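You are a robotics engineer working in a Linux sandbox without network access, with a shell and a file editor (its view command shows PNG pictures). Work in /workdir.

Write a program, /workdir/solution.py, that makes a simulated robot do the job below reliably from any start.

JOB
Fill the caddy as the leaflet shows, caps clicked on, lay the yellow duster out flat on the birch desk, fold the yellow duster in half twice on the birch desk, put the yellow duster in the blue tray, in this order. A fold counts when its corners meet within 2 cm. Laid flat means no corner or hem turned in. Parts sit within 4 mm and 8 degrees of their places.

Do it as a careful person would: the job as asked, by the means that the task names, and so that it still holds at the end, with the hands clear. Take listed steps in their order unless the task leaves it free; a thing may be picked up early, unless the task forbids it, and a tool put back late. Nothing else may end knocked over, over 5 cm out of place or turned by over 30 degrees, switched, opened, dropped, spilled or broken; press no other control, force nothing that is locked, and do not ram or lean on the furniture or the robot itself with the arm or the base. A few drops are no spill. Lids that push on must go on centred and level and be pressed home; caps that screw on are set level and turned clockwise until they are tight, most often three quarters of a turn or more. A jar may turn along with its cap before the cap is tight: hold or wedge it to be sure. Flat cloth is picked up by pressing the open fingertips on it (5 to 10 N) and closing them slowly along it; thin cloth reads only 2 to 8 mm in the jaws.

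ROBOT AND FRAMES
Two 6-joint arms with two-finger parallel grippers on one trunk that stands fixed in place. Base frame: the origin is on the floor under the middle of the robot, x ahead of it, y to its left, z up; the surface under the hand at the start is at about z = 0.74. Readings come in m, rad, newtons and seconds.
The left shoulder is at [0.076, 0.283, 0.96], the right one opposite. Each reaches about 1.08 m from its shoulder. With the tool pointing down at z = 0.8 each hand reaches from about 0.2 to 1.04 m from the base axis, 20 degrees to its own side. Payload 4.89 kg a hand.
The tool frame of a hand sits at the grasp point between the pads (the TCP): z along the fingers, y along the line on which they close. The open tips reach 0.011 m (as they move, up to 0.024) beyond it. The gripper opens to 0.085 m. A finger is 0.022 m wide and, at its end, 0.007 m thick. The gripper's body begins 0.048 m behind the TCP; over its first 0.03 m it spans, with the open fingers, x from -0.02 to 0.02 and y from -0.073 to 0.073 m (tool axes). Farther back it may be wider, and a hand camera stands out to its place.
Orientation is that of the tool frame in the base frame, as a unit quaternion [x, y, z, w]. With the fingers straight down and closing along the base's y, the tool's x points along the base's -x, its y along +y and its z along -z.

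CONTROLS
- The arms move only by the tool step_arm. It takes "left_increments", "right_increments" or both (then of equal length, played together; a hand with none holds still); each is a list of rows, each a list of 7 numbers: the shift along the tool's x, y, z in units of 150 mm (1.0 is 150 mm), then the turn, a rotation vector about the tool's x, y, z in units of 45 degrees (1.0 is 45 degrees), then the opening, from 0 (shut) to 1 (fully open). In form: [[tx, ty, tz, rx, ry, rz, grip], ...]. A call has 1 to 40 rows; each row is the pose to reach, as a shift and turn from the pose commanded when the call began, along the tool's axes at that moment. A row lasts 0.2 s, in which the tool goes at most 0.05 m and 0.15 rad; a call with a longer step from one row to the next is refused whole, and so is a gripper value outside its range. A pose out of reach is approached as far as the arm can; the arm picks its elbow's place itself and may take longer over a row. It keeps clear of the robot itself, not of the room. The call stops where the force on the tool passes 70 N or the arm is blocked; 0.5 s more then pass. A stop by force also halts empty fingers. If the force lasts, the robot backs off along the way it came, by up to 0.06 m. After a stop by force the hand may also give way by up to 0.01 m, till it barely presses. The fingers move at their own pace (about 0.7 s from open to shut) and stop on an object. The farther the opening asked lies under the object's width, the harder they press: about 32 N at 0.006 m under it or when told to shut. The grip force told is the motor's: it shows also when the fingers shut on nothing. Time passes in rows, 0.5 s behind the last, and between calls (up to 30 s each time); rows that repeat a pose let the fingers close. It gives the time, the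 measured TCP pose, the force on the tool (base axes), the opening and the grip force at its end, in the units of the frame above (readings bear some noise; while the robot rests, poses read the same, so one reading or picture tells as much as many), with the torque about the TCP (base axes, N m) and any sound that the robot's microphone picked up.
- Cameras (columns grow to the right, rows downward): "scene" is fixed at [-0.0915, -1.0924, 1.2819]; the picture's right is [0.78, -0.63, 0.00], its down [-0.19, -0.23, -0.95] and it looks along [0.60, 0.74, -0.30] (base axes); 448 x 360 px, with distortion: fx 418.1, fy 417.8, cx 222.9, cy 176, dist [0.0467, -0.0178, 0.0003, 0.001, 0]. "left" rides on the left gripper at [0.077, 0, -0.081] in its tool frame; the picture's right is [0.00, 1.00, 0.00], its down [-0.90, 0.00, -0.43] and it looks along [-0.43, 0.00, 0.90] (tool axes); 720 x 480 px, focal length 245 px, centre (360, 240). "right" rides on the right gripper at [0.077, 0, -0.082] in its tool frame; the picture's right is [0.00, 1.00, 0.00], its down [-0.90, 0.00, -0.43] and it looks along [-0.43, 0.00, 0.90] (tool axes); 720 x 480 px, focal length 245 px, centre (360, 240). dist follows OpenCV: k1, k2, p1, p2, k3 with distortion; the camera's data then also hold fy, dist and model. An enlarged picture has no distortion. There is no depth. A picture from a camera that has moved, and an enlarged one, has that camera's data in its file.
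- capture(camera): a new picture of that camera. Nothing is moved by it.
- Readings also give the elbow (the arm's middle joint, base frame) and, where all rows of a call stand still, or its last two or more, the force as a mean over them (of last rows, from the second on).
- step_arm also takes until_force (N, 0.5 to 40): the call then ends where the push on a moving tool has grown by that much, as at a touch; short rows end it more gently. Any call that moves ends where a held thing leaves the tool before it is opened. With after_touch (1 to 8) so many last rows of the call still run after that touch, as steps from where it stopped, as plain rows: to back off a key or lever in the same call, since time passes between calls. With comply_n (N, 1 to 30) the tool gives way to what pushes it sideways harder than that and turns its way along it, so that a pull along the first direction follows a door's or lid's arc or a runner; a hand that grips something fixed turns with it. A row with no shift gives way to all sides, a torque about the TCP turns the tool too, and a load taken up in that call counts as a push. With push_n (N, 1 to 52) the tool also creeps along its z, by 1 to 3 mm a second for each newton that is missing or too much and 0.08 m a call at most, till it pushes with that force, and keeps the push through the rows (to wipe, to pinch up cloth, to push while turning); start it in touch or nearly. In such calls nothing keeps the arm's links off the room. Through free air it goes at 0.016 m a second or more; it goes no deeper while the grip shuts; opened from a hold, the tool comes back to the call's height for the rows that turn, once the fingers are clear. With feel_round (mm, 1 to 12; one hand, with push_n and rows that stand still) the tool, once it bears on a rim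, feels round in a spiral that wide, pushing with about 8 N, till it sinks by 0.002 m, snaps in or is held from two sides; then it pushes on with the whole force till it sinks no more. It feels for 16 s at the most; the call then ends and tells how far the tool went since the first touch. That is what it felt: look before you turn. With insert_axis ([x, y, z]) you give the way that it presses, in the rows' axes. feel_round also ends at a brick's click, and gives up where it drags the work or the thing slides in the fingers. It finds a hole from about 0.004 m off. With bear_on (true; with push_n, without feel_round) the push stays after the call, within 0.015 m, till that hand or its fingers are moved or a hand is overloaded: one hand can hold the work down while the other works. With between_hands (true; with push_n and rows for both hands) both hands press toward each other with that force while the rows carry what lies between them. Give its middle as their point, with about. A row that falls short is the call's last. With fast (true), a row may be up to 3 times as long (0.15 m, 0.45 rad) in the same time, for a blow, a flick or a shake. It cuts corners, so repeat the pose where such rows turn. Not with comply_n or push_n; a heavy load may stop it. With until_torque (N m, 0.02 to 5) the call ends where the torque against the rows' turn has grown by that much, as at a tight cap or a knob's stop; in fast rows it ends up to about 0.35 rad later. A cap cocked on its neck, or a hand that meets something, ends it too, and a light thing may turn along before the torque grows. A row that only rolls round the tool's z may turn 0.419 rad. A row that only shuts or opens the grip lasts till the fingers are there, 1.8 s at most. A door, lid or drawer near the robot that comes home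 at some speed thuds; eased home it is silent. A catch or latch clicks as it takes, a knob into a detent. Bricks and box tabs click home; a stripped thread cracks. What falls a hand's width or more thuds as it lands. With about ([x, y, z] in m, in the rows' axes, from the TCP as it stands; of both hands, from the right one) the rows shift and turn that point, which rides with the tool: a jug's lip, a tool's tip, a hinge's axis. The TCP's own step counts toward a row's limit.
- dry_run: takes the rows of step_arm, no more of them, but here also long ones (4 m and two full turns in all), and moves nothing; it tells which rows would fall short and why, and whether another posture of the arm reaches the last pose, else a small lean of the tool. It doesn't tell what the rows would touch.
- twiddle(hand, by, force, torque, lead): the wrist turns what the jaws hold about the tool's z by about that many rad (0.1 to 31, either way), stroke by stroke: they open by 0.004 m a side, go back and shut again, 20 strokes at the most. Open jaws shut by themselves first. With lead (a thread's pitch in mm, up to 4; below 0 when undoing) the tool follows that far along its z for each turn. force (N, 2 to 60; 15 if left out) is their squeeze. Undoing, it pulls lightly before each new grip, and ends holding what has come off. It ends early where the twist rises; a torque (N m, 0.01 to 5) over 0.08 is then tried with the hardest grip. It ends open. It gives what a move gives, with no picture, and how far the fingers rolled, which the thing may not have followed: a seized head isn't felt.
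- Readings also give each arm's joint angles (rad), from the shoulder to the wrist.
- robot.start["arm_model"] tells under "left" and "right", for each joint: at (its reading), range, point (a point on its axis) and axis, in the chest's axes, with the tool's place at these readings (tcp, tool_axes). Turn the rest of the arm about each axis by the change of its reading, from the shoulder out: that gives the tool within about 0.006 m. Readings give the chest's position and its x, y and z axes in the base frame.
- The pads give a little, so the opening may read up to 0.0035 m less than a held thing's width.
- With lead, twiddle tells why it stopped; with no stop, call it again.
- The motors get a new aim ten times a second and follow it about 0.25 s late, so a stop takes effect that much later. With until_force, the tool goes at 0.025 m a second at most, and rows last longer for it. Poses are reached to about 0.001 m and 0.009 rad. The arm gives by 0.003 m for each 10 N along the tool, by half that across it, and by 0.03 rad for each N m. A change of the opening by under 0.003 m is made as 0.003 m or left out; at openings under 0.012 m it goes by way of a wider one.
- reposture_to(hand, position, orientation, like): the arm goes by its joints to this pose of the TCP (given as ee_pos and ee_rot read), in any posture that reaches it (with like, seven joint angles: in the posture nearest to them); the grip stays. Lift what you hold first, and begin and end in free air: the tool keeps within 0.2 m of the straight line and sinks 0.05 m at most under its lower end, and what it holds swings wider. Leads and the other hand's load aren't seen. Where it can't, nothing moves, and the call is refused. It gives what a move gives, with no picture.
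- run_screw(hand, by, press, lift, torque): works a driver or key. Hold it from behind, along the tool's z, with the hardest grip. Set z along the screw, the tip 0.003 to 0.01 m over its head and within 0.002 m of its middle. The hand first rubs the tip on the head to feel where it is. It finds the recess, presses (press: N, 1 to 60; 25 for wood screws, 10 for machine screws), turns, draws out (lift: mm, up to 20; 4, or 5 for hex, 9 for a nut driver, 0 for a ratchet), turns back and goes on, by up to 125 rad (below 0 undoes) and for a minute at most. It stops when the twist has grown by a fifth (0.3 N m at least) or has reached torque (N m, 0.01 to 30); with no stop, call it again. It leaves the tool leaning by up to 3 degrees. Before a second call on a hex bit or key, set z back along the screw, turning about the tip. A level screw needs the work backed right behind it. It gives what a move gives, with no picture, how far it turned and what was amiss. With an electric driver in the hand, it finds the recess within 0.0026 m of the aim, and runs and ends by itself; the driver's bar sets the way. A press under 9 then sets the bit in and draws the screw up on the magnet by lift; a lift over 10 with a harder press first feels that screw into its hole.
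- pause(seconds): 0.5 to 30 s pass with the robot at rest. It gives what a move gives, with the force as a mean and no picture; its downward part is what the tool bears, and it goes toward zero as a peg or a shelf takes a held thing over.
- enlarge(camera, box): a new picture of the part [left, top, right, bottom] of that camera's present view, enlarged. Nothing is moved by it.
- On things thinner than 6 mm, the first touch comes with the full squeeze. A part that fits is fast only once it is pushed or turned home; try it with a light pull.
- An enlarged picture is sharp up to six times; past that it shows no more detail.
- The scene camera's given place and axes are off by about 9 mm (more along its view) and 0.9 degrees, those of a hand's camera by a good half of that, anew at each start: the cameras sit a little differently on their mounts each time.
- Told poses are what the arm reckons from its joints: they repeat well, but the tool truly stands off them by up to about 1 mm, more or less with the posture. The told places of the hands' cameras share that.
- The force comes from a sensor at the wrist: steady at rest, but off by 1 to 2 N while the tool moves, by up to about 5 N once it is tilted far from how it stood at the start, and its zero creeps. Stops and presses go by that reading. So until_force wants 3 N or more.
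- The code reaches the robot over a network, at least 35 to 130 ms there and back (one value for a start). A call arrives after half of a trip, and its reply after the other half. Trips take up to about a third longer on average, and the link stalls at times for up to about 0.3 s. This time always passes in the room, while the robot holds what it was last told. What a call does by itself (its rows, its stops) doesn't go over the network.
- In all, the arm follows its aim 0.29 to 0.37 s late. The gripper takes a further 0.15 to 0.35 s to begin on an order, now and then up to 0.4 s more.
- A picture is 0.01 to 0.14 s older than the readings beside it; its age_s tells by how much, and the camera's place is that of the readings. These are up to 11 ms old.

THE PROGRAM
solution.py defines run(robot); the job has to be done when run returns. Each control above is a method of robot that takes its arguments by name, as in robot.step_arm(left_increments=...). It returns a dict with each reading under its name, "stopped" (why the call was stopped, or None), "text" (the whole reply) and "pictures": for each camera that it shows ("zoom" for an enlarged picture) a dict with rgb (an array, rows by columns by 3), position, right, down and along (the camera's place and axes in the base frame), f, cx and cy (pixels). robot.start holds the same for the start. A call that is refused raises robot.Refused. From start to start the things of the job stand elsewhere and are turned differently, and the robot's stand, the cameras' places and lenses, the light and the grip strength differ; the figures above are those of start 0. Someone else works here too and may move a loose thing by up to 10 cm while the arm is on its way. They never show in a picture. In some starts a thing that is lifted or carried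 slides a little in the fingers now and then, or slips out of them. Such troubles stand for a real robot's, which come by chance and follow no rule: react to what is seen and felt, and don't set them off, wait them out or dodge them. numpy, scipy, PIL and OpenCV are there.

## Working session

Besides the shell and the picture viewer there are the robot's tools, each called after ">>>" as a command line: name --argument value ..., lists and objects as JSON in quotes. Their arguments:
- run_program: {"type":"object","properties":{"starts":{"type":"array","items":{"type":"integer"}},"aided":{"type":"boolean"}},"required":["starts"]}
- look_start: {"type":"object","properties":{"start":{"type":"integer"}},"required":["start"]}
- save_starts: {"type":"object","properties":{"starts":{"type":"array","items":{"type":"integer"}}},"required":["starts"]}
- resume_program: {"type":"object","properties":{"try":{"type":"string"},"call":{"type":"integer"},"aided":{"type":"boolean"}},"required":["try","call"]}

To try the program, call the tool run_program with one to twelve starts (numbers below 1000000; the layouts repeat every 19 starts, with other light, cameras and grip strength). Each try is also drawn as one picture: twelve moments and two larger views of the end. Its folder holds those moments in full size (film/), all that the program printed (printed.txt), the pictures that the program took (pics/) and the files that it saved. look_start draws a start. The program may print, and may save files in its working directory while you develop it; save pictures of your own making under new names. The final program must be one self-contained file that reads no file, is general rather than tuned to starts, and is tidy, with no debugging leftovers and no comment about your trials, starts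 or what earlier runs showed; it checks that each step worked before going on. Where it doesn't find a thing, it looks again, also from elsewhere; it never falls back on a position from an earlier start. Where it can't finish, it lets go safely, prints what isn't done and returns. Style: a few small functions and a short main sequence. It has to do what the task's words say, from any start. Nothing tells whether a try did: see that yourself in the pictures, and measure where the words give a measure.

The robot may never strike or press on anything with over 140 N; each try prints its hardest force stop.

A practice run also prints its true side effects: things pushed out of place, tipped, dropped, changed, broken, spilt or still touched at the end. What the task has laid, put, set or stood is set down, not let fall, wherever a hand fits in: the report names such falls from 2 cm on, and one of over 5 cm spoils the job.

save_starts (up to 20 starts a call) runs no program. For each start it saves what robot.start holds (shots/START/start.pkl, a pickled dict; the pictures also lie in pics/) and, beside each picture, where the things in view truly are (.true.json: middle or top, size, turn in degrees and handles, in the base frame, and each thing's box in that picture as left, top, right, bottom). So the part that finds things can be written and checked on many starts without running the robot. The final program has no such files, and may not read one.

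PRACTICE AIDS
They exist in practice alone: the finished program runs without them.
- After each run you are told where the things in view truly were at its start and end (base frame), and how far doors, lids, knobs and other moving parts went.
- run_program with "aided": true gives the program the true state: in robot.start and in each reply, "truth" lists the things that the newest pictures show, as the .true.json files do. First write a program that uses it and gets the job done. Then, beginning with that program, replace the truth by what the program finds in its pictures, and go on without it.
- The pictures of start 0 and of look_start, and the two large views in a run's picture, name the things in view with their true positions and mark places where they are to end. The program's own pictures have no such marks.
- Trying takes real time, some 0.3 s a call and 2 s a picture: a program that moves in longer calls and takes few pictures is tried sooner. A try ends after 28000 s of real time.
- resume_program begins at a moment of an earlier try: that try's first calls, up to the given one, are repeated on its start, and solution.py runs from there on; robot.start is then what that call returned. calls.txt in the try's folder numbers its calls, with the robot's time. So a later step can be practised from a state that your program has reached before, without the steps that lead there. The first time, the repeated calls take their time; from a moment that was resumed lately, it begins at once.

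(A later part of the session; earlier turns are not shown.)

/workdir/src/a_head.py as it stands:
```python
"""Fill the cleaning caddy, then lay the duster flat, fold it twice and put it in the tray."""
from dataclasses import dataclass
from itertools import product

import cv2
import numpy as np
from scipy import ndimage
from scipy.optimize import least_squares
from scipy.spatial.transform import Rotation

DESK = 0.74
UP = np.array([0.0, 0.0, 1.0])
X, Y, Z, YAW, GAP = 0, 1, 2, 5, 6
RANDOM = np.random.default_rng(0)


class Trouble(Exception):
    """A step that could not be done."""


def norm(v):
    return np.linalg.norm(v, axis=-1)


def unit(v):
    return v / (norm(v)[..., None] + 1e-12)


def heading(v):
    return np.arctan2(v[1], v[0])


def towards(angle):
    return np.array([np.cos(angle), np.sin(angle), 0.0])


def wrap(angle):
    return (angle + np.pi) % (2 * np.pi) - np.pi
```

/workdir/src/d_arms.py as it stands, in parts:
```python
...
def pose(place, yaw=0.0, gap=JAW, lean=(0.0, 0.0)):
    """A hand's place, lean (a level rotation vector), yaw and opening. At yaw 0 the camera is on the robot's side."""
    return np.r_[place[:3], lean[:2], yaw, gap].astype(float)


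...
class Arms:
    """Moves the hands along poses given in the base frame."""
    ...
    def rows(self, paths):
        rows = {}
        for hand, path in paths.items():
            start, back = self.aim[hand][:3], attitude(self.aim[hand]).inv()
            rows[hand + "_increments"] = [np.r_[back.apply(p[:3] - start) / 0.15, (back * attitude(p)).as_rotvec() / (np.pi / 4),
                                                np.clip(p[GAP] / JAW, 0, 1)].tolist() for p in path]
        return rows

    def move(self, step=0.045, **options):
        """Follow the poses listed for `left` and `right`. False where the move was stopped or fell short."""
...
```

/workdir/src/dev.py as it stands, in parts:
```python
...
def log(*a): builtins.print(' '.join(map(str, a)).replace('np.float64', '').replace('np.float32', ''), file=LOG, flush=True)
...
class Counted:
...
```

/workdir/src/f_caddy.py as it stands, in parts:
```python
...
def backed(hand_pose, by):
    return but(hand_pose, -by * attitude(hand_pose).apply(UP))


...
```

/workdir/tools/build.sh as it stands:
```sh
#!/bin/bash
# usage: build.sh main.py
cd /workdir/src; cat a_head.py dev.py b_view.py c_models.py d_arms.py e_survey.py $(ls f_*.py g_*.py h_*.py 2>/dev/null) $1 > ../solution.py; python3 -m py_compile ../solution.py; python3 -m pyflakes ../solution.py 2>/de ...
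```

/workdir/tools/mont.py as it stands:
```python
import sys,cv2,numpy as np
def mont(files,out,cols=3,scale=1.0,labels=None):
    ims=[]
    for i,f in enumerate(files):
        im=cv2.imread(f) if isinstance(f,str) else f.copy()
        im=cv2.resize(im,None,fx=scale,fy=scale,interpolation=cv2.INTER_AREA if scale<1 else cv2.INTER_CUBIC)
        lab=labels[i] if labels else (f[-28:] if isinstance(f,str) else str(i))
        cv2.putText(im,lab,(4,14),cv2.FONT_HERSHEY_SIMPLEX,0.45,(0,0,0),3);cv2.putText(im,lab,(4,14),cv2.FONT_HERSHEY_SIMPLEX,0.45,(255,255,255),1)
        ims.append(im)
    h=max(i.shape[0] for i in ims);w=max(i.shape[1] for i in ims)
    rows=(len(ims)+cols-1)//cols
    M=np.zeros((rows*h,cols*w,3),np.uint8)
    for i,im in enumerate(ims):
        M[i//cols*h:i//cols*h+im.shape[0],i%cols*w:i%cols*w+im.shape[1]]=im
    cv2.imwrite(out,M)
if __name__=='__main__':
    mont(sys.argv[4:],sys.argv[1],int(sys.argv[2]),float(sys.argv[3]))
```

```bash
cd /workdir; cat src/x3.py src/x4.py src/x5.py; cat tools/seq.sh; ls tools runs | head -80; cat runs/022_start0/log.txt | cut -c1-260
```

```text
def run(robot):
    arms = Arms(Counted(robot)); park(arms)
    try:
        bench = Bench(meet_caddy(arms), {}, {}, []); compare('first', bench.caddy); log('MOUNT', View.mount.tolist(), View.birch.tolist())
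        survey(arms, bench)
        fill_caddy(arms, bench)
    except Trouble as trouble:
        log('TROUBLE', trouble)
    except Exception:
        import traceback; log(traceback.format_exc())
def corners(arms, tag):
    v = arms.look([200, 180, 520, 400]); SEEN[0] += 1; cv2.imwrite(f'c{SEEN[0]:02d}_{tag}.jpg', np.clip(v.rgb[:, :, ::-1], 0, 255).astype(np.uint8))
    C = np.array(true('yellow duster')['own_corners']); log('STACK', tag, arms.now['left_opening'], r3(C.mean(0)), np.round((C - [*C[:, :2].mean(0), DESK]) * 1e3).astype(int).tolist(), round(1e3 * norm(C[:, None] - C).max())); return C
def run(robot):
    View.mount = np.array([0.0050327,-0.00147472,-0.0027848,-0.00075358,-0.00411312,-0.00238079]); View.birch = np.array([175,155.4,122.4])
    arms = Arms(Counted(robot)); lane = Lane([]); lane.middle[1] = 0.13
    try:
        for what, push in (('drag', 8), ('drag', 20), ('pinch', 8), ('pinch', 10)):
            o = see_cloth(arms, lane); c = corners_of(o)[0]; C = corners(arms, 'top')
            tip = min(c, key=lambda p: norm(p - C.mean(0))); inward = unit(c.mean(0) - tip)
            if what == 'drag':
                p = poses_at(Grip(tip + 0.03 * inward, inward), 0.0)[0] + np.r_[0, 0, 0.004, 0, 0, 0, 0]
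                arms.move(left=[but(p, z=0.85), p]); corners(arms, 'over')
                arms.move(left=[but(p, -inward * 0.04 * part) for part in SLOWLY], push_n=push)
                arms.move(left=[but(arms.aim['left'], 0.02 * UP)]); corners(arms, 'dragged')
            else:
                p = poses_at(Grip(tip + 0.04 * inward, inward))[0] + np.r_[0, 0, 0.003, 0, 0, 0, 0]
                pinch(arms, {'left': p}, {'left': inward}, 0.0011, push); corners(arms, 'pinched')
                h = arms.aim['left']; end = pose((0.55, 0.18, TOUCH + 0.006), h[YAW], 0.0); d = -inward
                arms.move(left=[but(h, z=0.86), but(end, -0.22 * d, z=1.0), but(end, -0.22 * d, z=1.0)], step=0.03); corners(arms, 'hang')
                arms.move(left=[but(end, -0.22 * d, z=0.97), but(end, -0.05 * d, z=0.81), but(end, 0.012 * d, z=TOUCH + 0.024)], step=0.03)
                arms.move(left=[end], step=0.004, until_force=8); corners(arms, 'down')
                unpinch(arms, {'left': 0.035 * d}); arms.move(left=[but(arms.aim['left'], 0.03 * UP)]); corners(arms, 'free')
        see_cloth(arms, lane)
    except Exception:
        import traceback; log(traceback.format_exc())
def run(robot):
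    arms = Arms(Counted(robot)); park(arms)
    try:
        things = []
        caddy = meet_caddy(arms); log('MOUNT', View.mount.tolist(), View.birch.tolist())
        for solid in ORDER:
            if t := true(NAMES[solid.name]): things.append(Part(solid, np.array(t['centre']) - UP * solid.length / 2, UP))
        things += [caddy] + [Part(s, np.r_[caddy.at(HOLES[s][0])[:2], FLOOR], UP) for s in HOLES]
        tidy_duster(arms, Lane(things))
    except Trouble as trouble:
        log('TROUBLE', trouble)
    except Exception:
        import traceback; log(traceback.format_exc())
#!/bin/bash
# seq.sh rundir cols scale : montage of look*/c* pictures in order
cd /workdir; python tools/mont.py view/m.png $2 $3 $(ls runs/$1/*.jpg | grep -vE "${4:-XXXX}" | awk -F/ '{f=$3; n=f; sub(/_.*/,"",n); gsub(/[^0-9]/,"",n); print n+0, $0}' | sort -n | cut -d' ' -f2) 2>/dev/null
runs:
002_start2
003_start2
004_start1
004_start2
004_start3
004_start4
005_start0
005_start1
005_start15
005_start16
005_start17
005_start18
005_start2
005_start3
005_start5
005_start6
005_start8
005_start9
006_start6
007_start6
008_start6
009_start0
009_start1
009_start10
009_start12
009_start16
009_start17
009_start2
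009_start3
009_start4
009_start6
009_start7
009_start8
010_start0
011_start0
012_start0
013_start0
014_start0
015_start0
015_start1
015_start10
015_start11
015_start12
015_start13
015_start16
015_start17
015_start2
015_start4
015_start7
015_start8
016_start0
016_start6
016_start7
016_start8
017_start0
017_start5
017_start7
017_start8
018_start0
018_start5
018_start7
018_start8
019_start0
020_start1
020_start10
020_start14
020_start15
020_start18
020_start2
020_start3
020_start4
020_start5
020_start6
020_start7
020_start9
021_start0
022_start0

tools:
  #1 t=194.2 re=781 l n=2 aim=[0.61, 0.13, 1.14, 0.0, 0.0, 0.0, 0.085] d=[-0.1, 0.0, -0.7] F=[0.3, -0.5, -0.4] op=0.0852 gf=0.0  
  #1 t=194.2 re=781 r n=2 aim=[0.5, -0.27, 1.0, 0.0, 0.0, 0.0, 0.04] d=[0.7, 0.7, 0.2] F=[-0.7, -0.7, 1.0] op=0.0404 gf=0.0  
lane [0.605, 0.135, 0.74] 0.23
LOOK 0 call 2 t 194.2 (0.26, 0.767, [[0.597, 0.249, 0.748], [0.595, 0.237, 0.747], [0.596, 0.236, 0.745], [0.604, 0.246, 0.741]])
STACK top 0.0852 [0.598, 0.242, 0.745] [[-1, 7, 8], [-3, -5, 7], [-2, -6, 5], [6, 4, 1]] 14
  #4 t=196.9 re=789 l n=9 aim=[0.612, 0.229, 0.773, 0.0, 0.0, 0.602, 0.0] d=[-1.2, 0.0, 0.6] F=[-0.2, -0.3, -0.3] op=0.0 gf=25.3  
STACK over 0.0 [0.598, 0.243, 0.744] [[-1, 7, 6], [-3, -5, 4], [-2, -7, 3], [6, 4, 1]] 14
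  #6 t=200.1 re=816 l n=12 aim=[0.59, 0.262, 0.773, 0.0, 0.0, 0.602, 0.0] d=[0.2, -0.5, -4.4] F=[1.9, -2.4, 6.5] op=0.0 gf=25.9  
  #7 t=200.9 re=821 l n=1 aim=[0.59, 0.262, 0.789, -0.002, -0.001, 0.599, 0.0] d=[-0.7, 0.7, -4.2] F=[0.3, 0.0, -0.5] op=0.0 gf=25.8  
STACK dragged 0.0 [0.577, 0.274, 0.744] [[-1, 7, 6], [-4, -5, 6], [-2, -6, 4], [6, 4, 1]] 14
  #9 t=203.7 re=827 l n=10 aim=[0.585, 0.135, 1.14, 0.0, 0.0, 0.0, 0.085] d=[0.1, 0.8, 1.1] F=[0.2, -0.3, -0.1] op=0.0852 gf=0.1  
  #9 t=203.7 re=827 r n=10 aim=[0.5, -0.265, 1.0, 0.0, 0.0, 0.0, 0.04] d=[0.2, -0.1, 0.4] F=[-0.2, -0.7, 0.3] op=0.0404 gf=0.0  
lane [0.605, 0.135, 0.74] 0.23
LOOK 4 call 10 t 203.7 (0.26, 0.767, [[0.576, 0.281, 0.746], [0.573, 0.269, 0.746], [0.575, 0.268, 0.745], [0.583, 0.278, 0.741]])
STACK top 0.0852 [0.577, 0.274, 0.744] [[-1, 7, 6], [-4, -5, 6], [-2, -6, 5], [6, 4, 1]] 14
  #12 t=206.6 re=835 l n=10 aim=[0.591, 0.261, 0.773, 0.0, 0.0, 0.602, 0.0] d=[-0.6, -0.3, 0.2] F=[0.7, -1.2, -0.4] op=0.0 gf=23.2  
STACK over 0.0 [0.577, 0.274, 0.744] [[-1, 7, 6], [-4, -5, 5], [-2, -6, 3], [6, 4, 1]] 14
  #14 t=209.7 re=859 l n=12 aim=[0.569, 0.294, 0.773, 0.0, 0.0, 0.602, 0.0] d=[2.5, -2.0, -4.9] F=[3.1, -5.5, 20.7] op=0.0 gf=23.1  
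  #15 t=210.6 re=865 l n=1 aim=[0.571, 0.292, 0.788, -0.007, -0.011, 0.603, 0.0] d=[-3.0, 1.3, -9.4] F=[0.9, -0.3, -0.7] op=0.0 gf=23.2  
STACK dragged 0.0 [0.555, 0.306, 0.744] [[-1, 7, 5], [-3, -5, 6], [-2, -6, 5], [6, 5, 1]] 14
  #17 t=213.3 re=869 l n=10 aim=[0.585, 0.135, 1.14, 0.0, 0.0, 0.0, 0.085] d=[-1.3, -0.4, 0.6] F=[0.4, -0.5, -1.4] op=0.0852 gf=0.1  
  #17 t=213.3 re=869 r n=10 aim=[0.5, -0.265, 1.0, 0.0, 0.0, 0.0, 0.04] d=[0.0, 0.1, 0.6] F=[-0.8, -0.4, 0.2] op=0.0404 gf=0.2  
lane [0.605, 0.135, 0.74] 0.23
LOOK 8 call 18 t 213.3 (0.26, 0.767, [[0.554, 0.313, 0.745], [0.552, 0.301, 0.746], [0.553, 0.3, 0.745], [0.561, 0.311, 0.741]])
STACK top 0.0852 [0.555, 0.306, 0.744] [[-1, 7, 5], [-3, -5, 6], [-2, -6, 5], [6, 5, 1]] 14
  #20 t=215.6 re=873 l n=7 aim=[0.576, 0.285, 0.89, 0.0, 0.0, 0.61, 0.04] d=[-0.4, 1.0, -0.3] F=[-0.2, -0.7, -0.3] op=0.04 gf=0.1  
  #21 t=216.8 re=874 l n=3 aim=[0.576, 0.285, 0.795, 0.0, 0.0, 0.61, 0.04] d=[-0.5, -0.4, 0.2] F=[0.3, -1.0, 0.0] op=0.04 gf=0.0  
  #22 t=218.5 re=876 l n=5 aim=[0.576, 0.285, 0.772, 0.0, 0.0, 0.61, 0.04] d=[-0.5, -0.5, 0.3] F=[0.4, -0.3, 0.2] op=0.04 gf=0.0  
  #23 t=221.6 re=890 l n=12 aim=[0.587, 0.268, 0.772, -0.0, 0.001, 0.611, 0.0] d=[0.6, 0.7, -3.4] F=[-1.4, 2.0, 7.7] op=0.0036 gf=4.6  
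  #24 t=223.0 re=902 l n=1 aim=[0.587, 0.269, 0.775, 0.006, -0.005, 0.609, 0.0] d=[-0.1, -0.7, -3.5] F=[1.6, 0.1, 1.3] op=0.0016 gf=31.5  
PINCH 0 [('l', 0.0016, 31.5)]
STACK pinched 0.0016 [0.572, 0.287, 0.743] [[4, -2, 5], [-3, -2, 4], [-5, -4, 3], [5, 8, 1]] 16
  #26 t=226.8 re=928 l n=15 aim=[0.676, -0.0, 1.0, 0.0, 0.0, 0.609, 0.0] d=[0.4, -0.6, -0.7] F=[-0.4, -0.3, -0.7] op=0.0016 gf=31.9  
STACK hang 0.0016 [0.652, 0.126, 0.798] [[17, -116, 216], [-50, 26, 7], [10, 44, 7], [24, 45, 1]] 269
  #28 t=229.9 re=947 l n=12 aim=[0.543, 0.19, 0.79, 0.0, 0.0, 0.609, 0.0] d=[-0.1, 0.4, 0.3] F=[0.1, -0.6, -0.4] op=0.0016 gf=31.6  
  #29 t=231.8 re=954 l n=6 aim=[0.55, 0.18, 0.772, 0.0, 0.0, 0.609, 0.0] d=[-0.1, 0.2, 0.4] F=[0.4, -0.1, 0.0] op=0.0016 gf=31.9  
STACK down 0.0016 [0.62, 0.178, 0.742] [[-93, 19, 1], [-13, -11, 1], [45, -4, 6], [60, -4, 1]] 154
  #31 t=235.0 re=965 l n=12 aim=[0.53, 0.209, 0.772, -0.003, -0.001, 0.609, 0.046] d=[0.5, -0.9, -9.6] F=[0.7, -1.7, 4.7] op=0.0473 gf=1.2  
  #32 t=235.8 re=968 l n=1 aim=[0.53, 0.208, 0.793, -0.005, -0.006, 0.611, 0.046] d=[-0.6, 0.8, -1.4] F=[0.0, -0.2, -0.6] op=0.0464 gf=0.0  
STACK free 0.0464 [0.622, 0.185, 0.742] [[-88, 36, 1], [-13, -17, 1], [44, -10, 6], [58, -10, 1]] 153
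  #34 t=238.4 re=972 l n=9 aim=[0.585, 0.135, 1.14, 0.0, 0.0, 0.0, 0.085] d=[-0.2, -0.5, -0.1] F=[0.0, 0.3, -0.1] op=0.0852 gf=0.0  
  #34 t=238.4 re=972 r n=9 aim=[0.5, -0.265, 1.0, 0.0, 0.0, 0.0, 0.04] d=[0.1, -0.0, 0.5] F=[-0.5, -0.3, 0.7] op=0.0404 gf=0.1  
lane [0.605, 0.135, 0.74] 0.225
LOOK 14 call 35 t 238.4 (0.29, 0.787, [[0.534, 0.221, 0.741], [0.609, 0.168, 0.741], [0.666, 0.175, 0.746], [0.68, 0.175, 0.741]])
STACK top 0.0852 [0.622, 0.185, 0.742] [[-88, 36, 1], [-13, -17, 1], [44, -10, 6], [58, -10, 1]] 153
  #37 t=240.4 re=975 l n=6 aim=[0.548, 0.187, 0.89, 0.0, 0.0, 0.455, 0.04] d=[0.6, -1.0, -0.1] F=[1.3, 0.0, -0.4] op=0.0404 gf=0.1  
  #38 t=241.7 re=977 l n=3 aim=[0.548, 0.187, 0.795, 0.0, 0.0, 0.455, 0.04] d=[0.5, 0.2, -0.3] F=[0.3, -0.1, 0.2] op=0.0404 gf=0.1  
  #39 t=243.4 re=980 l n=5 aim=[0.548, 0.187, 0.772, 0.0, 0.0, 0.455, 0.04] d=[0.2, -0.6, 0.2] F=[0.0, -0.8, -0.2] op=0.0404 gf=0.0  
  #40 t=246.4 re=992 l n=12 aim=[0.557, 0.169, 0.772, -0.001, -0.002, 0.457, 0.0] d=[0.8, 0.7, -6.4] F=[-0.3, 2.4, 9.6] op=0.0024 gf=5.6  
  #41 t=247.3 re=994 l n=1 aim=[0.558, 0.17, 0.772, -0.003, -0.005, 0.456, 0.0] d=[-0.2, -0.6, -4.1] F=[-0.2, -0.2, 0.1] op=0.0024 gf=5.4  
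PINCH 0 [('l', 0.0024, 5.4)]
STACK pinched 0.0024 [0.627, 0.176, 0.742] [[-75, 10, 2], [-18, -9, 1], [40, -1, 6], [53, -1, 1]] 128
  #43 t=250.9 re=1008 l n=14 aim=[0.647, -0.018, 1.0, 0.0, 0.0, 0.454, 0.0] d=[0.3, -1.1, -1.1] F=[0.0, 0.2, -0.4] op=0.0024 gf=5.7  
STACK hang 0.0024 [0.658, 0.094, 0.801] [[-13, -92, 228], [-37, 34, 10], [19, 30, 6], [32, 28, 1]] 261
  #45 t=254.0 re=1023 l n=12 aim=[0.545, 0.191, 0.79, 0.0, 0.0, 0.454, 0.0] d=[-0.7, 0.1, 0.5] F=[1.3, 0.2, -0.2] op=0.0024 gf=5.5  
  #46 t=255.9 re=1029 l n=6 aim=[0.55, 0.18, 0.772, 0.0, 0.0, 0.454, 0.0] d=[0.2, 0.1, 0.2] F=[-0.3, -0.4, 0.7] op=0.0024 gf=5.3  
STACK down 0.0024 [0.637, 0.146, 0.744] [[-93, 54, 8], [-10, -8, 1], [45, -21, 7], [57, -24, 1]] 169
  #48 t=259.0 re=1041 l n=12 aim=[0.535, 0.211, 0.772, 0.002, 0.0, 0.454, 0.046] d=[0.1, -0.3, -8.8] F=[0.5, -2.6, 2.7] op=0.0464 gf=0.1  
  #49 t=259.9 re=1044 l n=1 aim=[0.535, 0.211, 0.793, 0.0, 0.0, 0.454, 0.046] d=[0.3, 0.5, -1.4] F=[0.1, -0.9, 0.3] op=0.0464 gf=0.0  
STACK free 0.0464 [0.632, 0.157, 0.743] [[-105, 85, 4], [-5, -19, 1], [50, -32, 7], [62, -35, 1]] 206
  #51 t=262.4 re=1049 l n=9 aim=[0.585, 0.135, 1.14, 0.0, 0.0, 0.0, 0.085] d=[-0.4, 0.2, 0.3] F=[0.5, -0.2, -0.4] op=0.0852 gf=0.1  
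  #51 t=262.4 re=1049 r n=9 aim=[0.5, -0.265, 1.0, 0.0, 0.0, 0.0, 0.04] d=[0.3, -0.0, -0.5] F=[0.0, -0.8, 0.8] op=0.0404 gf=0.0  
lane [0.605, 0.135, 0.74] 0.23
LOOK 20 call 52 t 262.4 (0.3, 0.786, [[0.527, 0.242, 0.744], [0.627, 0.138, 0.741], [0.682, 0.125, 0.747], [0.694, 0.122, 0.741]])
```

```bash
cd /workdir; cp src/g_cloth.py old/g_cloth_022.py
cat > src/x6.py <<'E'
def run(robot):
    arms = Arms(Counted(robot))
    try:
        arms.move(left=[pose((0.5, 0.25, 0.9), -np.pi / 2)], right=[pose((0.5, -0.45, 0.9), np.pi / 2)])
        def tipat(tip, lean, yaw, swing=0.0):
            d = towards(swing); p = pose(tip, yaw + swing, 0.06, lean * np.cross(d, UP)); return backed(p, 0.024)
        def dry(**poses):
            r = robot.dry_run(**arms.rows({h: [p] for h, p in poses.items()})); return r['text'].replace('\n', ' ')[:230]
        for y in (0.3, 0.2, 0.12, 0.04, -0.04):
            for lean in (0.6, 0.8, 1.0, 1.2):
                for swing in (0, -0.4):
                    log('L', y, lean, swing, dry(left=tipat((0.39, y, 0.72), lean, -np.pi / 2, swing)))
        for x in (0.72, 0.77):
            for y in (0.3, 0.12, 0.04):
                for lean in (-0.5, -0.7, -0.9):
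                    log('Lfar', x, y, lean, dry(left=tipat((x, y, 0.755), lean, -np.pi / 2)))
        arms.move(left=[pose((0.5, 0.45, 0.9), -np.pi / 2)], right=[pose((0.5, -0.2, 0.9), np.pi / 2)])
        for y in (-0.2, -0.1, -0.03, 0.06):
            for lean in (0.6, 0.8, 1.0):
                log('R', y, lean, dry(right=tipat((0.39, y, 0.72), lean, np.pi / 2)))
        for x in (0.72, 0.77):
            for y in (-0.2, -0.03, 0.06):
                for lean in (-0.5, -0.7, -0.9):
                    log('Rfar', x, y, lean, dry(right=tipat((x, y, 0.755), lean, np.pi / 2)))
        arms.move(left=[pose((0.5, 0.15, 0.9), -np.pi / 2)], right=[pose((0.5, -0.05, 0.9), np.pi / 2)])
        for mid in (0.0, 0.06, 0.13):
            for half in (0.16, 0.072):
                for lean in (0.6, 0.8, 1.0):
                    log('B', mid, half, lean, dry(left=tipat((0.39, mid + half, 0.72), lean, -np.pi / 2), right=tipat((0.39, mid - half, 0.72), lean, np.pi / 2)))
                for lean in (-0.5, -0.7):
                    log('Bfar', mid, half, lean, dry(left=tipat((0.72, mid + half, 0.755), lean, -np.pi / 2), right=tipat((0.72, mid - half, 0.755), lean, np.pi / 2)))
    except Exception:
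        import traceback; log(traceback.format_exc())
E
tools/build.sh x6.py
```

```text
(no output)
```

>>> run_program --starts '[0]' --aided true

```text
start 0: the program ran to its end; ended at 15 s after 121 calls; force stops 0; side effects: none; picture: runs/023_start0/film.png
truly, at the start (base frame, m): cleaning caddy middle [0.747, 0.487, 0.757], turned -83.0 degrees; mister bottle middle [0.485, 0.463, 0.799], turned -169.0 degrees; swab tube middle [0.562, 0.533, 0.786], turned -172.0 degrees; dusting brush middle [0.597, 0.462, 0.802], turned -90.0 degrees; air blower middle [0.691, 0.528, 0.784], turned 111.0 degrees; mister cap middle [0.477, 0.529, 0.76], turned -55.0 degrees; tube cap middle [0.458, 0.399, 0.755], turned -103.0 degrees; yellow duster middle [0.721, 0.159, 0.758], its own corners [[0.677, 0.141, 0.741], [0.635, 0.211, 0.764], [0.811, 0.152, 0.744], [0.834, 0.077, 0.742]], 21% lying open; blue tray top [0.586, -0.22, 0.744], turned -91.0 degrees; blue tray middle [0.586, -0.22, 0.754], turned -91.0 degrees; bottle board middle [0.549, 0.462, 0.754], turned -90.0 degrees
truly, at the end (base frame, m): cleaning caddy middle [0.747, 0.487, 0.757], turned -83.0 degrees; mister bottle middle [0.485, 0.463, 0.799], turned -169.0 degrees; swab tube middle [0.562, 0.533, 0.786], turned -172.0 degrees; dusting brush middle [0.597, 0.462, 0.802], turned -90.0 degrees; air blower middle [0.691, 0.528, 0.784], turned 111.0 degrees; mister cap middle [0.477, 0.529, 0.76], turned -55.0 degrees; tube cap middle [0.458, 0.399, 0.755], turned -103.0 degrees; yellow duster middle [0.721, 0.159, 0.758], its own corners [[0.677, 0.141, 0.741], [0.635, 0.211, 0.764], [0.811, 0.152, 0.744], [0.834, 0.077, 0.742]], 21% lying open; birch desk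 top [0.799, 0.137, 0.74], turned 90.0 degrees; blue tray top [0.586, -0.22, 0.744], turned -91.0 degrees; blue tray middle [0.586, -0.22, 0.754], turned -91.0 degrees; bottle board middle [0.549, 0.462, 0.754], turned -90.0 degrees
```

```bash
cd /workdir; cut -c1-250 runs/023_start0/log.txt | awk '{k=$0; sub(/^[A-Za-z]+( -?[0-9.]+)+ /,"",k); if(!(k in s)){s[k]=++n; print "MSG" n, k}; h=$0; sub(/ [A-Za-z].*/,"",h); printf "%s:%d; ", h, s[k]} END{print ""}' | cut -c1-1200
```

```text
MSG1   #1 t=2.9 re=4 l n=11 aim=[0.5, 0.25, 0.9, 0.0, 0.0, -1.571, 0.085] d=[-0.1, 0.7, -0.6] F=[0.2, -0.5, 0.4] op=0.0852 gf=0.2  
  #1:1; MSG2   #1 t=2.9 re=4 r n=11 aim=[0.5, -0.45, 0.9, 0.0, 0.0, 1.571, 0.085] d=[0.2, -0.4, 0.1] F=[-0.4, -0.1, 0.9] op=0.0852 gf=0.1  
  #1:2; MSG3 left hand would fall short: row 1 (row 1: the arm would meet the robot's body; short by 0.051 m and 0.157 rad; another posture of the arm reaches the last pose)
L 0.3 0.6 0:3; MSG4 left hand would fall short: row 1 (row 1: the arm would meet the robot's body; short by 0.063 m and 0.209 rad; another posture of the arm reaches the last pose)
L 0.3 0.6 -0.4:4; MSG5 left hand would fall short: row 1 (row 1: the arm would meet the robot's body; short by 0.071 m and 0.279 rad; no clear posture reaches the last pose from here; it does with the tool turned by [0.0, 0.262, 0.0] rad about the base 
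L 0.3 0.8 0:5; MSG6 left hand would fall short: row 1 (row 1: the arm would meet the robot's body; short by 0.084 m and 0.349 rad; no clear posture reaches the last pose from here; it does with the tool turned by [0.105, 0.244, 0.0] rad about the bas
L 0.3 0.8 -0.4:6; MSG7 left hand would fall short: row 1 (row 1: the arm would meet the robot's body; short by 0.085 m and 0.384 rad; no clear posture reaches the last pose from here; it does with the tool turned by [0.105, 0.192, 0.157] rad about the b
L 0.3 1.0 0:7; MSG8 left hand would fall short: row 1 (row 1: the arm would meet the robot's body; short by 0.102 m and 0.506 rad; no clear posture reaches the last pose from here; it does with the tool turned by [0.209, 0.489, 0.0] rad about the bas
L 0.3 1.0 -0.4:8; MSG9 left hand would fall short: row 1 (row 1: the arm would meet the robot's body; short by 0.099 m and 0.541 rad; no clear posture reaches the last pose from here; it does with the tool turned by [0.07, 0.192, 0.175] rad about the ba
L 0.3 1.2 0:9; MSG10 left hand would fall short: row 1 (row 1: the arm would meet the robot's body; short by 0.116 m and 0.663 rad; no clear posture reaches the last pose from here; it does with the tool turned by [0.017, 0.401, -0.349] rad about the 
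L 0.3 1.2 -0.4:10; MSG11 every row is in reach
L 0.2 0.6 0:11; MSG12 left hand would fall short: row 1 (row 1: the arm would meet the robot's body; short by 0.013 m and 0.052 rad; no clear posture reaches the last pose from here; it does with the tool turned by [0.105, 0.244, 0.0] rad about the bas
L 0.2 0.6 -0.4:12; MSG13 left hand would fall short: row 1 (row 1: the arm would meet the robot's body; short by 0.018 m and 0.07 rad; no clear posture reaches the last pose from here; it does with the tool turned by [0.0, 0.262, 0.0] rad about the base a
L 0.2 0.8 0:13; MSG14 left hand would fall short: row 1 (row 1: the arm would meet the robot's body; short by 0.045 m and 0.175 rad; another posture of the arm reaches the last pose)
L 0.2 0.8 -0.4:14; MSG15 left hand would fall short: row 1 (row 1: the arm would meet the robot's body; short by 0.044 m and 0.192 rad; another posture of the arm reaches the last pose)
L 0.2 1.0 0:15; MSG16 left hand would fall short: row 1 (row 1: the arm would meet the robot's body; short by 0.069 m and 0.332 rad; another posture of the arm reaches the last pose)
L 0.2 1.0 -0.4:16; MSG17 left hand would fall short: row 1 (row 1: the arm would meet the robot's body; short by 0.064 m and 0.349 rad; no clear posture reaches the last pose from here; it does with the tool turned by [-0.07, 0.192, -0.175] rad about the 
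L 0.2 1.2 0:17; MSG18 left hand would fall short: row 1 (row 1: the arm would meet the robot's body; short by 0.087 m and 0.506 rad; no clear posture reaches the last pose from here; it does with the tool turned by [0.105, 0.244, 0.0] rad about the bas
L 0.2 1.2 -0.4:18; L 0.12 0.6 0:11; L 0.12 0.6 -0.4:11; MSG19 left hand would fall short: row 1 (row 1: the arm would meet the robot's body; short by 0.011 m and 0.035 rad; no clear posture reaches the last pose from here; it does with the tool turned by [0.0, 0.262, 0.0] rad about the base 
L 0.12 0.8 0:19; MSG20 left hand would fall short: row 1 (row 1: the arm would meet the robot's body; short by 0.019 m and 0.07 rad; no clear posture reaches the last pose from here; it does with the tool turned by [0.105, 0.244, 0.0] rad about the base
L 0.12 0.8 -0.4:20; MSG21 left hand would fall short: row 1 (row 1: the arm would meet the robot's body; short by 0.044 m and 0.175 rad; no clear posture reaches the last pose from here; it does with the tool turned by [0.0, 0.524, 0.0] rad about the base 
L 0.12 1.0 0:21; MSG22 left hand would fall short: row 1 (row 1: the arm would meet the robot's body; short by 0.048 m and 0.209 rad; another posture of the arm reaches the last pose)
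L 0.12 1.0 -0.4:22; MSG23 left hand would fall short: row 1 (row 1: the arm would meet the robot's body; short by 0.07 m and 0.332 rad; no clear posture reaches the last pose from here; it does with the tool turned by [0.0, 0.524, 0.0] rad about the base a
L 0.12 1.2 0:23; MSG24 left hand would fall short: row 1 (row 1: the arm would meet the robot's body; short by 0.073 m and 0.367 rad; no clear posture reaches the last pose from here; it does with the tool turned by [0.017, 0.192, -0.175] rad about the 
L 0.12 1.2 -0.4:24; L 0.04 0.6 0:11; L 0.04 0.6 -0.4:11; MSG25 left hand would fall short: row 1 (row 1: the arm would meet the robot's body; short by 0.006 m and 0.017 rad; no clear posture reaches the last pose from here; it does with the tool turned by [0.0, 0.262, 0.0] rad about the base 
L 0.04 0.8 0:25; MSG26 left hand would fall short: row 1 (row 1: the arm would meet the robot's body; short by 0.021 m and 0.07 rad; no clear posture reaches the last pose from here; it does with the tool turned by [0.105, 0.244, 0.0] rad about the base
L 0.04 0.8 -0.4:26; MSG27 left hand would fall short: row 1 (row 1: the arm would meet the robot's body; short by 0.048 m and 0.157 rad; no clear posture reaches the last pose from here; it does with the tool turned by [0.0, 0.262, 0.0] rad about the base 
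L 0.04 1.0 0:27; MSG28 left hand would fall short: row 1 (row 1: the arm would meet the robot's body; short by 0.058 m and 0.209 rad; no clear posture reaches the last pose from here; it does with the tool turned by [0.209, 0.489, 0.0] rad about the bas
L 0.04 1.0 -0.4:28; MSG29 left hand would fall short: row 1 (row 1: the arm would meet the robot's body; short by 0.08 m and 0.314 rad; no clear posture reaches the last pose from here; it does with the tool turned by [0.0, 0.524, 0.0] rad about the base a
L 0.04 1.2 0:29; MSG30 left hand would fall short: row 1 (row 1: the arm would meet the robot's body; short by 0.085 m and 0.367 rad; no clear posture reaches the last pose from here; it does with the tool turned by [-0.209, -0.489, 0.0] rad about the b
L 0.04 1.2 -0.4:30; L -0.04 0.6 0:11; L -0.04 0.6 -0.4:11; L -0.04 0.8 0:11; MSG31 left hand would fall short: row 1 (row 1: the arm would meet the robot's body; short by 0.023 m and 0.052 rad; no clear posture reaches the last pose from here; it does with the tool turned by [0.105, 0.244, 0.0] rad about the bas
L -0.04 0.8 -0.4:31; MSG32 left hand would fall short: row 1 (row 1: the arm would meet the robot's body; short by 0.052 m and 0.14 rad; no clear posture reaches the last pose from here; it does with the tool turned by [0.0, 0.262, 0.0] rad about the base a
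L -0.04 1.0 0:32; MSG33 left hand would fall short: row 1 (row 1: the arm would meet the robot's body; short by 0.066 m and 0.209 rad; no clear posture reaches the last pose from here; it does with the tool turned by [0.209, 0.489, 0.0] rad about the bas
L -0.04 1.0 -0.4:33; MSG34 left hand would fall short: row 1 (row 1: the arm would meet the robot's body; short by 0.092 m and 0.314 rad; no clear posture reaches the last pose from here; it does with the tool turned by [0.0, 0.524, 0.0] rad about the base 
L -0.04 1.2 0:34; MSG35 left hand would fall short: row 1 (row 1: the arm would meet the robot's body; short by 0.1 m and 0.349 rad; no clear posture reaches the last pose from here; it does with the tool turned by [0.209, 0.489, 0.0] rad about the base 
L -0.04 1.2 -0.4:35; Lfar 0.72 0.3 -0.5:11; Lfar 0.72 0.3 -0.7:11; Lfar 0.72 0.3 -0.9:11; Lfar 0.72 0.12 -0.5:11; Lfar 0.72 0.12 -0.7:11; MSG36 left hand would fall short: row 1 (row 1: joint 3 at its end (1 is at the shoulder); short by 0.02 m and 0.052 rad; no clear posture reaches the last pose from here; it does with the tool turned by [0.0, -0.524, 0.0] rad about the
Lfar 0.72 0.12 -0.9:36; Lfar 0.72 0.04 -0.5:11; MSG37 left hand would fall short: row 1 (row 1: joint 3 at its end (1 is at the shoulder); short by 0.009 m and 0.017 rad; no clear posture reaches the last pose from here; it does with the tool turned by [0.0, -0.524, 0.0] rad about th
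Lfar 0.72 0.04 -0.7:37; MSG38 left hand would fall short: row 1 (row 1: joint 3 at its end (1 is at the shoulder); short by 0.041 m and 0.105 rad; no clear posture reaches the last pose from here; it does with the tool turned by [0.0, -0.524, 0.0] rad about th
Lfar 0.72 0.04 -0.9:38; Lfar 0.77 0.3 -0.5:11; Lfar 0.77 0.3 -0.7:11; MSG39 left hand would fall short: row 1 (row 1: the arm is stretched; short by 0.027 m and 0.07 rad; no clear posture reaches the last pose from here; it does with the tool turned by [0.0, -0.524, 0.0] rad about the base axes)
Lfar 0.77 0.3 -0.9:39; Lfar 0.77 0.12 -0.5:11; MSG40 left hand would fall short: row 1 (row 1: joint 3 at its end (1 is at the shoulder); short by 0.022 m and 0.052 rad; no clear posture reaches the last pose from here; it does with the tool turned by [0.0, -0.524, 0.0] rad about th
Lfar 0.77 0.12 -0.7:40; MSG41 left hand would fall short: row 1 (row 1: the arm is stretched; short by 0.054 m and 0.14 rad; no clear posture reaches the last pose from here)
Lfar 0.77 0.12 -0.9:41; MSG42 left hand would fall short: row 1 (row 1: joint 3 at its end (1 is at the shoulder); short by 0.006 m and 0.017 rad; no clear posture reaches the last pose from here; it does with the tool turned by [-0.157, -0.192, 0.087] rad abo
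Lfar 0.77 0.04 -0.5:42; MSG43 left hand would fall short: row 1 (row 1: joint 3 at its end (1 is at the shoulder); short by 0.044 m and 0.087 rad; no clear posture reaches the last pose from here; it does with the tool turned by [0.0, -0.524, 0.0] rad about th
Lfar 0.77 0.04 -0.7:43; MSG44 left hand would fall short: row 1 (row 1: the arm is stretched; short by 0.076 m and 0.175 rad; no clear posture reaches the last pose from here)
Lfar 0.77 0.04 -0.9:44; MSG45   #2 t=8.6 re=20 l n=6 aim=[0.5, 0.45, 0.9, 0.0, 0.0, -1.571, 0.085] d=[-0.3, 0.4, 1.1] F=[1.1, -0.3, -0.3] op=0.0852 gf=0.0  
  #2:45; MSG46   #2 t=8.6 re=20 r n=6 aim=[0.5, -0.2, 0.9, 0.0, 0.0, 1.571, 0.085] d=[-0.2, 0.2, -1.2] F=[-0.5, -0.8, 0.6] op=0.0852 gf=0.0  
  #2:46; R -0.2 0.6:11; MSG47 right hand would fall short: row 1 (row 1: the arm would meet the robot's body; short by 0.014 m and 0.052 rad; no clear posture reaches the last pose from here; it does with the tool turned by [0.0, -0.262, 0.0] rad about the bas
R -0.2 0.8:47; MSG48 right hand would fall short: row 1 (row 1: the arm would meet the robot's body; short by 0.04 m and 0.192 rad; another posture of the arm reaches the last pose)
R -0.2 1.0:48; R -0.1 0.6:11; MSG49 right hand would fall short: row 1 (row 1: the arm would meet the robot's body; short by 0.01 m and 0.035 rad; no clear posture reaches the last pose from here; it does with the tool turned by [-0.175, 0.0, -0.192] rad about the b
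R -0.1 0.8:49; MSG50 right hand would fall short: row 1 (row 1: the arm would meet the robot's body; short by 0.04 m and 0.175 rad; no clear posture reaches the last pose from here; it does with the tool turned by [-0.279, 0.0, -0.436] rad about the b
R -0.1 1.0:50; R -0.03 0.6:11; MSG51 right hand would fall short: row 1 (row 1: the arm would meet the robot's body; short by 0.006 m and 0.017 rad; no clear posture reaches the last pose from here; it does with the tool turned by [-0.175, 0.0, -0.192] rad about the 
R -0.03 0.8:51; MSG52 right hand would fall short: row 1 (row 1: the arm would meet the robot's body; short by 0.042 m and 0.157 rad; no clear posture reaches the last pose from here; it does with the tool turned by [-0.105, 0.192, -0.157] rad about th
R -0.03 1.0:52; R 0.06 0.6:11; R 0.06 0.8:11; MSG53 right hand would fall short: row 1 (row 1: the arm would meet the robot's body; short by 0.046 m and 0.14 rad; no clear posture reaches the last pose from here; it does with the tool turned by [-0.105, 0.192, -0.157] rad about the
R 0.06 1.0:53; Rfar 0.72 -0.2 -0.5:11; Rfar 0.72 -0.2 -0.7:11; MSG54 right hand would fall short: row 1 (row 1: joint 3 at its end (1 is at the shoulder); short by 0.005 m and 0.017 rad; no clear posture reaches the last pose from here; it does with the tool turned by [0.0, -0.524, 0.0] rad about t
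Rfar 0.72 -0.2 -0.9:54; Rfar 0.72 -0.03 -0.5:11; MSG55 right hand would fall short: row 1 (row 1: joint 3 at its end (1 is at the shoulder); short by 0.012 m and 0.035 rad; no clear posture reaches the last pose from here; it does with the tool turned by [0.0, -0.524, 0.0] rad about 
Rfar 0.72 -0.03 -0.7:55; MSG56 right hand would fall short: row 1 (row 1: joint 3 at its end (1 is at the shoulder); short by 0.042 m and 0.122 rad; no clear posture reaches the last pose from here; it does with the tool turned by [0.227, -0.367, -0.297] rad a
Rfar 0.72 -0.03 -0.9:56; MSG57 right hand would fall short: row 1 (row 1: joint 3 at its end (1 is at the shoulder); short by 0.008 m and 0.017 rad; no clear posture reaches the last pose from here; it does with the tool turned by [0.157, -0.192, -0.087] rad ab
Rfar 0.72 0.06 -0.5:57; MSG58 right hand would fall short: row 1 (row 1: joint 3 at its end (1 is at the shoulder); short by 0.044 m and 0.087 rad; no clear posture reaches the last pose from here; it does with the tool turned by [0.0, -0.524, 0.0] rad about t
Rfar 0.72 0.06 -0.7:58; MSG59 right hand would fall short: row 1 (row 1: joint 3 at its end (1 is at the shoulder); short by 0.074 m and 0.175 rad; no clear posture reaches the last pose from here)
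Rfar 0.72 0.06 -0.9:59; Rfar 0.77 -0.2 -0.5:11; Rfar 0.77 -0.2 -0.7:54; MSG60 right hand would fall short: row 1 (row 1: joint 3 at its end (1 is at the shoulder); short by 0.038 m and 0.105 rad; no clear posture reaches the last pose from here; it does with the tool turned by [0.0, -0.524, 0.0] rad about t
Rfar 0.77 -0.2 -0.9:60; MSG61 right hand would fall short: row 1 (row 1: joint 3 at its end (1 is at the shoulder); short by 0.009 m and 0.017 rad; no clear posture reaches the last pose from here; it does with the tool turned by [0.0, -0.524, 0.0] rad about 
Rfar 0.77 -0.03 -0.5:61; MSG62 right hand would fall short: row 1 (row 1: joint 3 at its end (1 is at the shoulder); short by 0.046 m and 0.087 rad; no clear posture reaches the last pose from here; it does with the tool turned by [0.0, -0.524, 0.0] rad about 
Rfar 0.77 -0.03 -0.7:62; MSG63 right hand would fall short: row 1 (row 1: joint 3 at its end (1 is at the shoulder); short by 0.075 m and 0.175 rad; no clear posture reaches the last pose from here)
Rfar 0.77 -0.03 -0.9:63; MSG64 right hand would fall short: row 1 (row 1: joint 3 at its end (1 is at the shoulder); short by 0.045 m and 0.052 rad; no clear posture reaches the last pose from here; it does with the tool turned by [0.0, -0.524, 0.0] rad about t
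Rfar 0.77 0.06 -0.5:64; MSG65 right hand would fall short: row 1 (row 1: joint 3 at its end (1 is at the shoulder); short by 0.079 m and 0.122 rad; no clear posture reaches the last pose from here)
Rfar 0.77 0.06 -0.7:65; MSG66 right hand would fall short: row 1 (row 1: joint 3 at its end (1 is at the shoulder); short by 0.108 m and 0.227 rad; no clear posture reaches the last pose from here)
Rfar 0.77 0.06 -0.9:66; MSG67   #3 t=12.9 re=30 l n=7 aim=[0.5, 0.15, 0.9, 0.0, 0.0, -1.571, 0.085] d=[0.1, -1.3, 0.1] F=[0.4, -0.3, -0.6] op=0.0852 gf=0.0  
  #3:67; MSG68   #3 t=12.9 re=30 r n=7 aim=[0.5, -0.05, 0.9, 0.0, 0.0, 1.571, 0.085] d=[0.2, 0.2, -0.7] F=[-0.6, 0.0, -0.1] op=0.0852 gf=0.1  
  #3:68; B 0.0 0.16 0.6:11; MSG69 left hand would fall short: row 1 (row 1: the arm would meet the robot's body; short by 0.012 m and 0.052 rad; no clear posture reaches the last pose from here; it does with the tool turned by [0.0, 0.262, 0.0] rad about the base 
B 0.0 0.16 0.8:69; MSG70 left hand would fall short: row 1 (row 1: the arm would meet the robot's body; short by 0.039 m and 0.175 rad; no clear posture reaches the last pose from here; it does with the tool turned by [-0.14, 0.0, -0.227] rad about the ba
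B 0.0 0.16 1.0:70; Bfar 0.0 0.16 -0.5:11; Bfar 0.0 0.16 -0.7:11; B 0.0 0.072 0.6:11; MSG71 left hand would fall short: row 1 (row 1: the arm would meet the robot's body; short by 0.008 m and 0.035 rad; no clear posture reaches the last pose from here; it does with the tool turned by [0.0, 0.262, 0.0] rad about the base 
B 0.0 0.072 0.8:71; MSG72 left hand would fall short: row 1 (row 1: the arm would meet the robot's body; short by 0.038 m and 0.157 rad; no clear posture reaches the last pose from here; it does with the tool turned by [0.0, 0.262, 0.0] rad about the base 
B 0.0 0.072 1.0:72; Bfar 0.0 0.072 -0.5:11; Bfar 0.0 0.072 -0.7:11; B 0.06 0.16 0.6:11; MSG73 left hand would fall short: row 1 (row 1: the arm would meet the robot's body; short by 0.024 m and 0.087 rad; no clear posture reaches the last pose from here; it does with the tool turned by [0.0, 0.262, 0.0] rad about the base 
B 0.06 0.16 0.8:73; MSG74 left hand would fall short: row 1 (row 1: the arm would meet the robot's body; short by 0.043 m and 0.192 rad; another posture of the arm reaches the last pose) right hand would fall short: row 1 (row 1: the arm would meet the rob
B 0.06 0.16 1.0:74; Bfar 0.06 0.16 -0.5:11; Bfar 0.06 0.16 -0.7:11; B 0.06 0.072 0.6:11; MSG75 left hand would fall short: row 1 (row 1: the arm would meet the robot's body; short by 0.01 m and 0.035 rad; no clear posture reaches the last pose from here; it does with the tool turned by [0.0, 0.262, 0.0] rad about the base a
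B 0.06 0.072 0.8:75; MSG76 left hand would fall short: row 1 (row 1: the arm would meet the robot's body; short by 0.038 m and 0.175 rad; no clear posture reaches the last pose from here; it does with the tool turned by [-0.14, 0.0, -0.227] rad about the ba
B 0.06 0.072 1.0:76; Bfar 0.06 0.072 -0.5:11; MSG77 right hand would fall short: row 1 (row 1: joint 3 at its end (1 is at the shoulder); short by 0.017 m and 0.035 rad; no clear posture reaches the last pose from here; it does with the tool turned by [0.0, -0.524, 0.0] rad about 
Bfar 0.06 0.072 -0.7:77; MSG78 left hand would fall short: row 1 (row 1: the arm would meet the robot's body; short by 0.04 m and 0.105 rad; no clear posture reaches the last pose from here; it does with the tool turned by [0.157, 0.192, 0.105] rad about the ba
B 0.13 0.16 0.6:78; MSG79 left hand would fall short: row 1 (row 1: the arm would meet the robot's body; short by 0.059 m and 0.192 rad; no clear posture reaches the last pose from here; it does with the tool turned by [0.122, -0.192, 0.14] rad about the b
B 0.13 0.16 0.8:79; MSG80 left hand would fall short: row 1 (row 1: the arm would meet the robot's body; short by 0.074 m and 0.297 rad; no clear posture reaches the last pose from here; it does with the tool turned by [0.0, 0.262, 0.0] rad about the base 
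B 0.13 0.16 1.0:80; Bfar 0.13 0.16 -0.5:11; MSG81 right hand would fall short: row 1 (row 1: joint 3 at its end (1 is at the shoulder); short by 0.011 m and 0.035 rad; no clear posture reaches the last pose from here; it does with the tool turned by [0.0, -0.524, 0.0] rad about t
Bfar 0.13 0.16 -0.7:81; B 0.13 0.072 0.6:11; MSG82 left hand would fall short: row 1 (row 1: the arm would meet the robot's body; short by 0.015 m and 0.052 rad; no clear posture reaches the last pose from here; it does with the tool turned by [0.0, 0.262, 0.0] rad about the base 
B 0.13 0.072 0.8:82; MSG83 left hand would fall short: row 1 (row 1: the arm would meet the robot's body; short by 0.042 m and 0.192 rad; another posture of the arm reaches the last pose) right hand would fall short: row 1 (row 1: the arm would meet the rob
B 0.13 0.072 1.0:83; MSG84 right hand would fall short: row 1 (row 1: joint 3 at its end (1 is at the shoulder); short by 0.007 m and 0.017 rad; no clear posture reaches the last pose from here; it does with the tool turned by [0.157, -0.192, -0.087] rad a
Bfar 0.13 0.072 -0.5:84; MSG85 right hand would fall short: row 1 (row 1: joint 3 at its end (1 is at the shoulder); short by 0.04 m and 0.105 rad; no clear posture reaches the last pose from here; it does with the tool turned by [0.0, -0.524, 0.0] rad about t
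Bfar 0.13 0.072 -0.7:85; 
```

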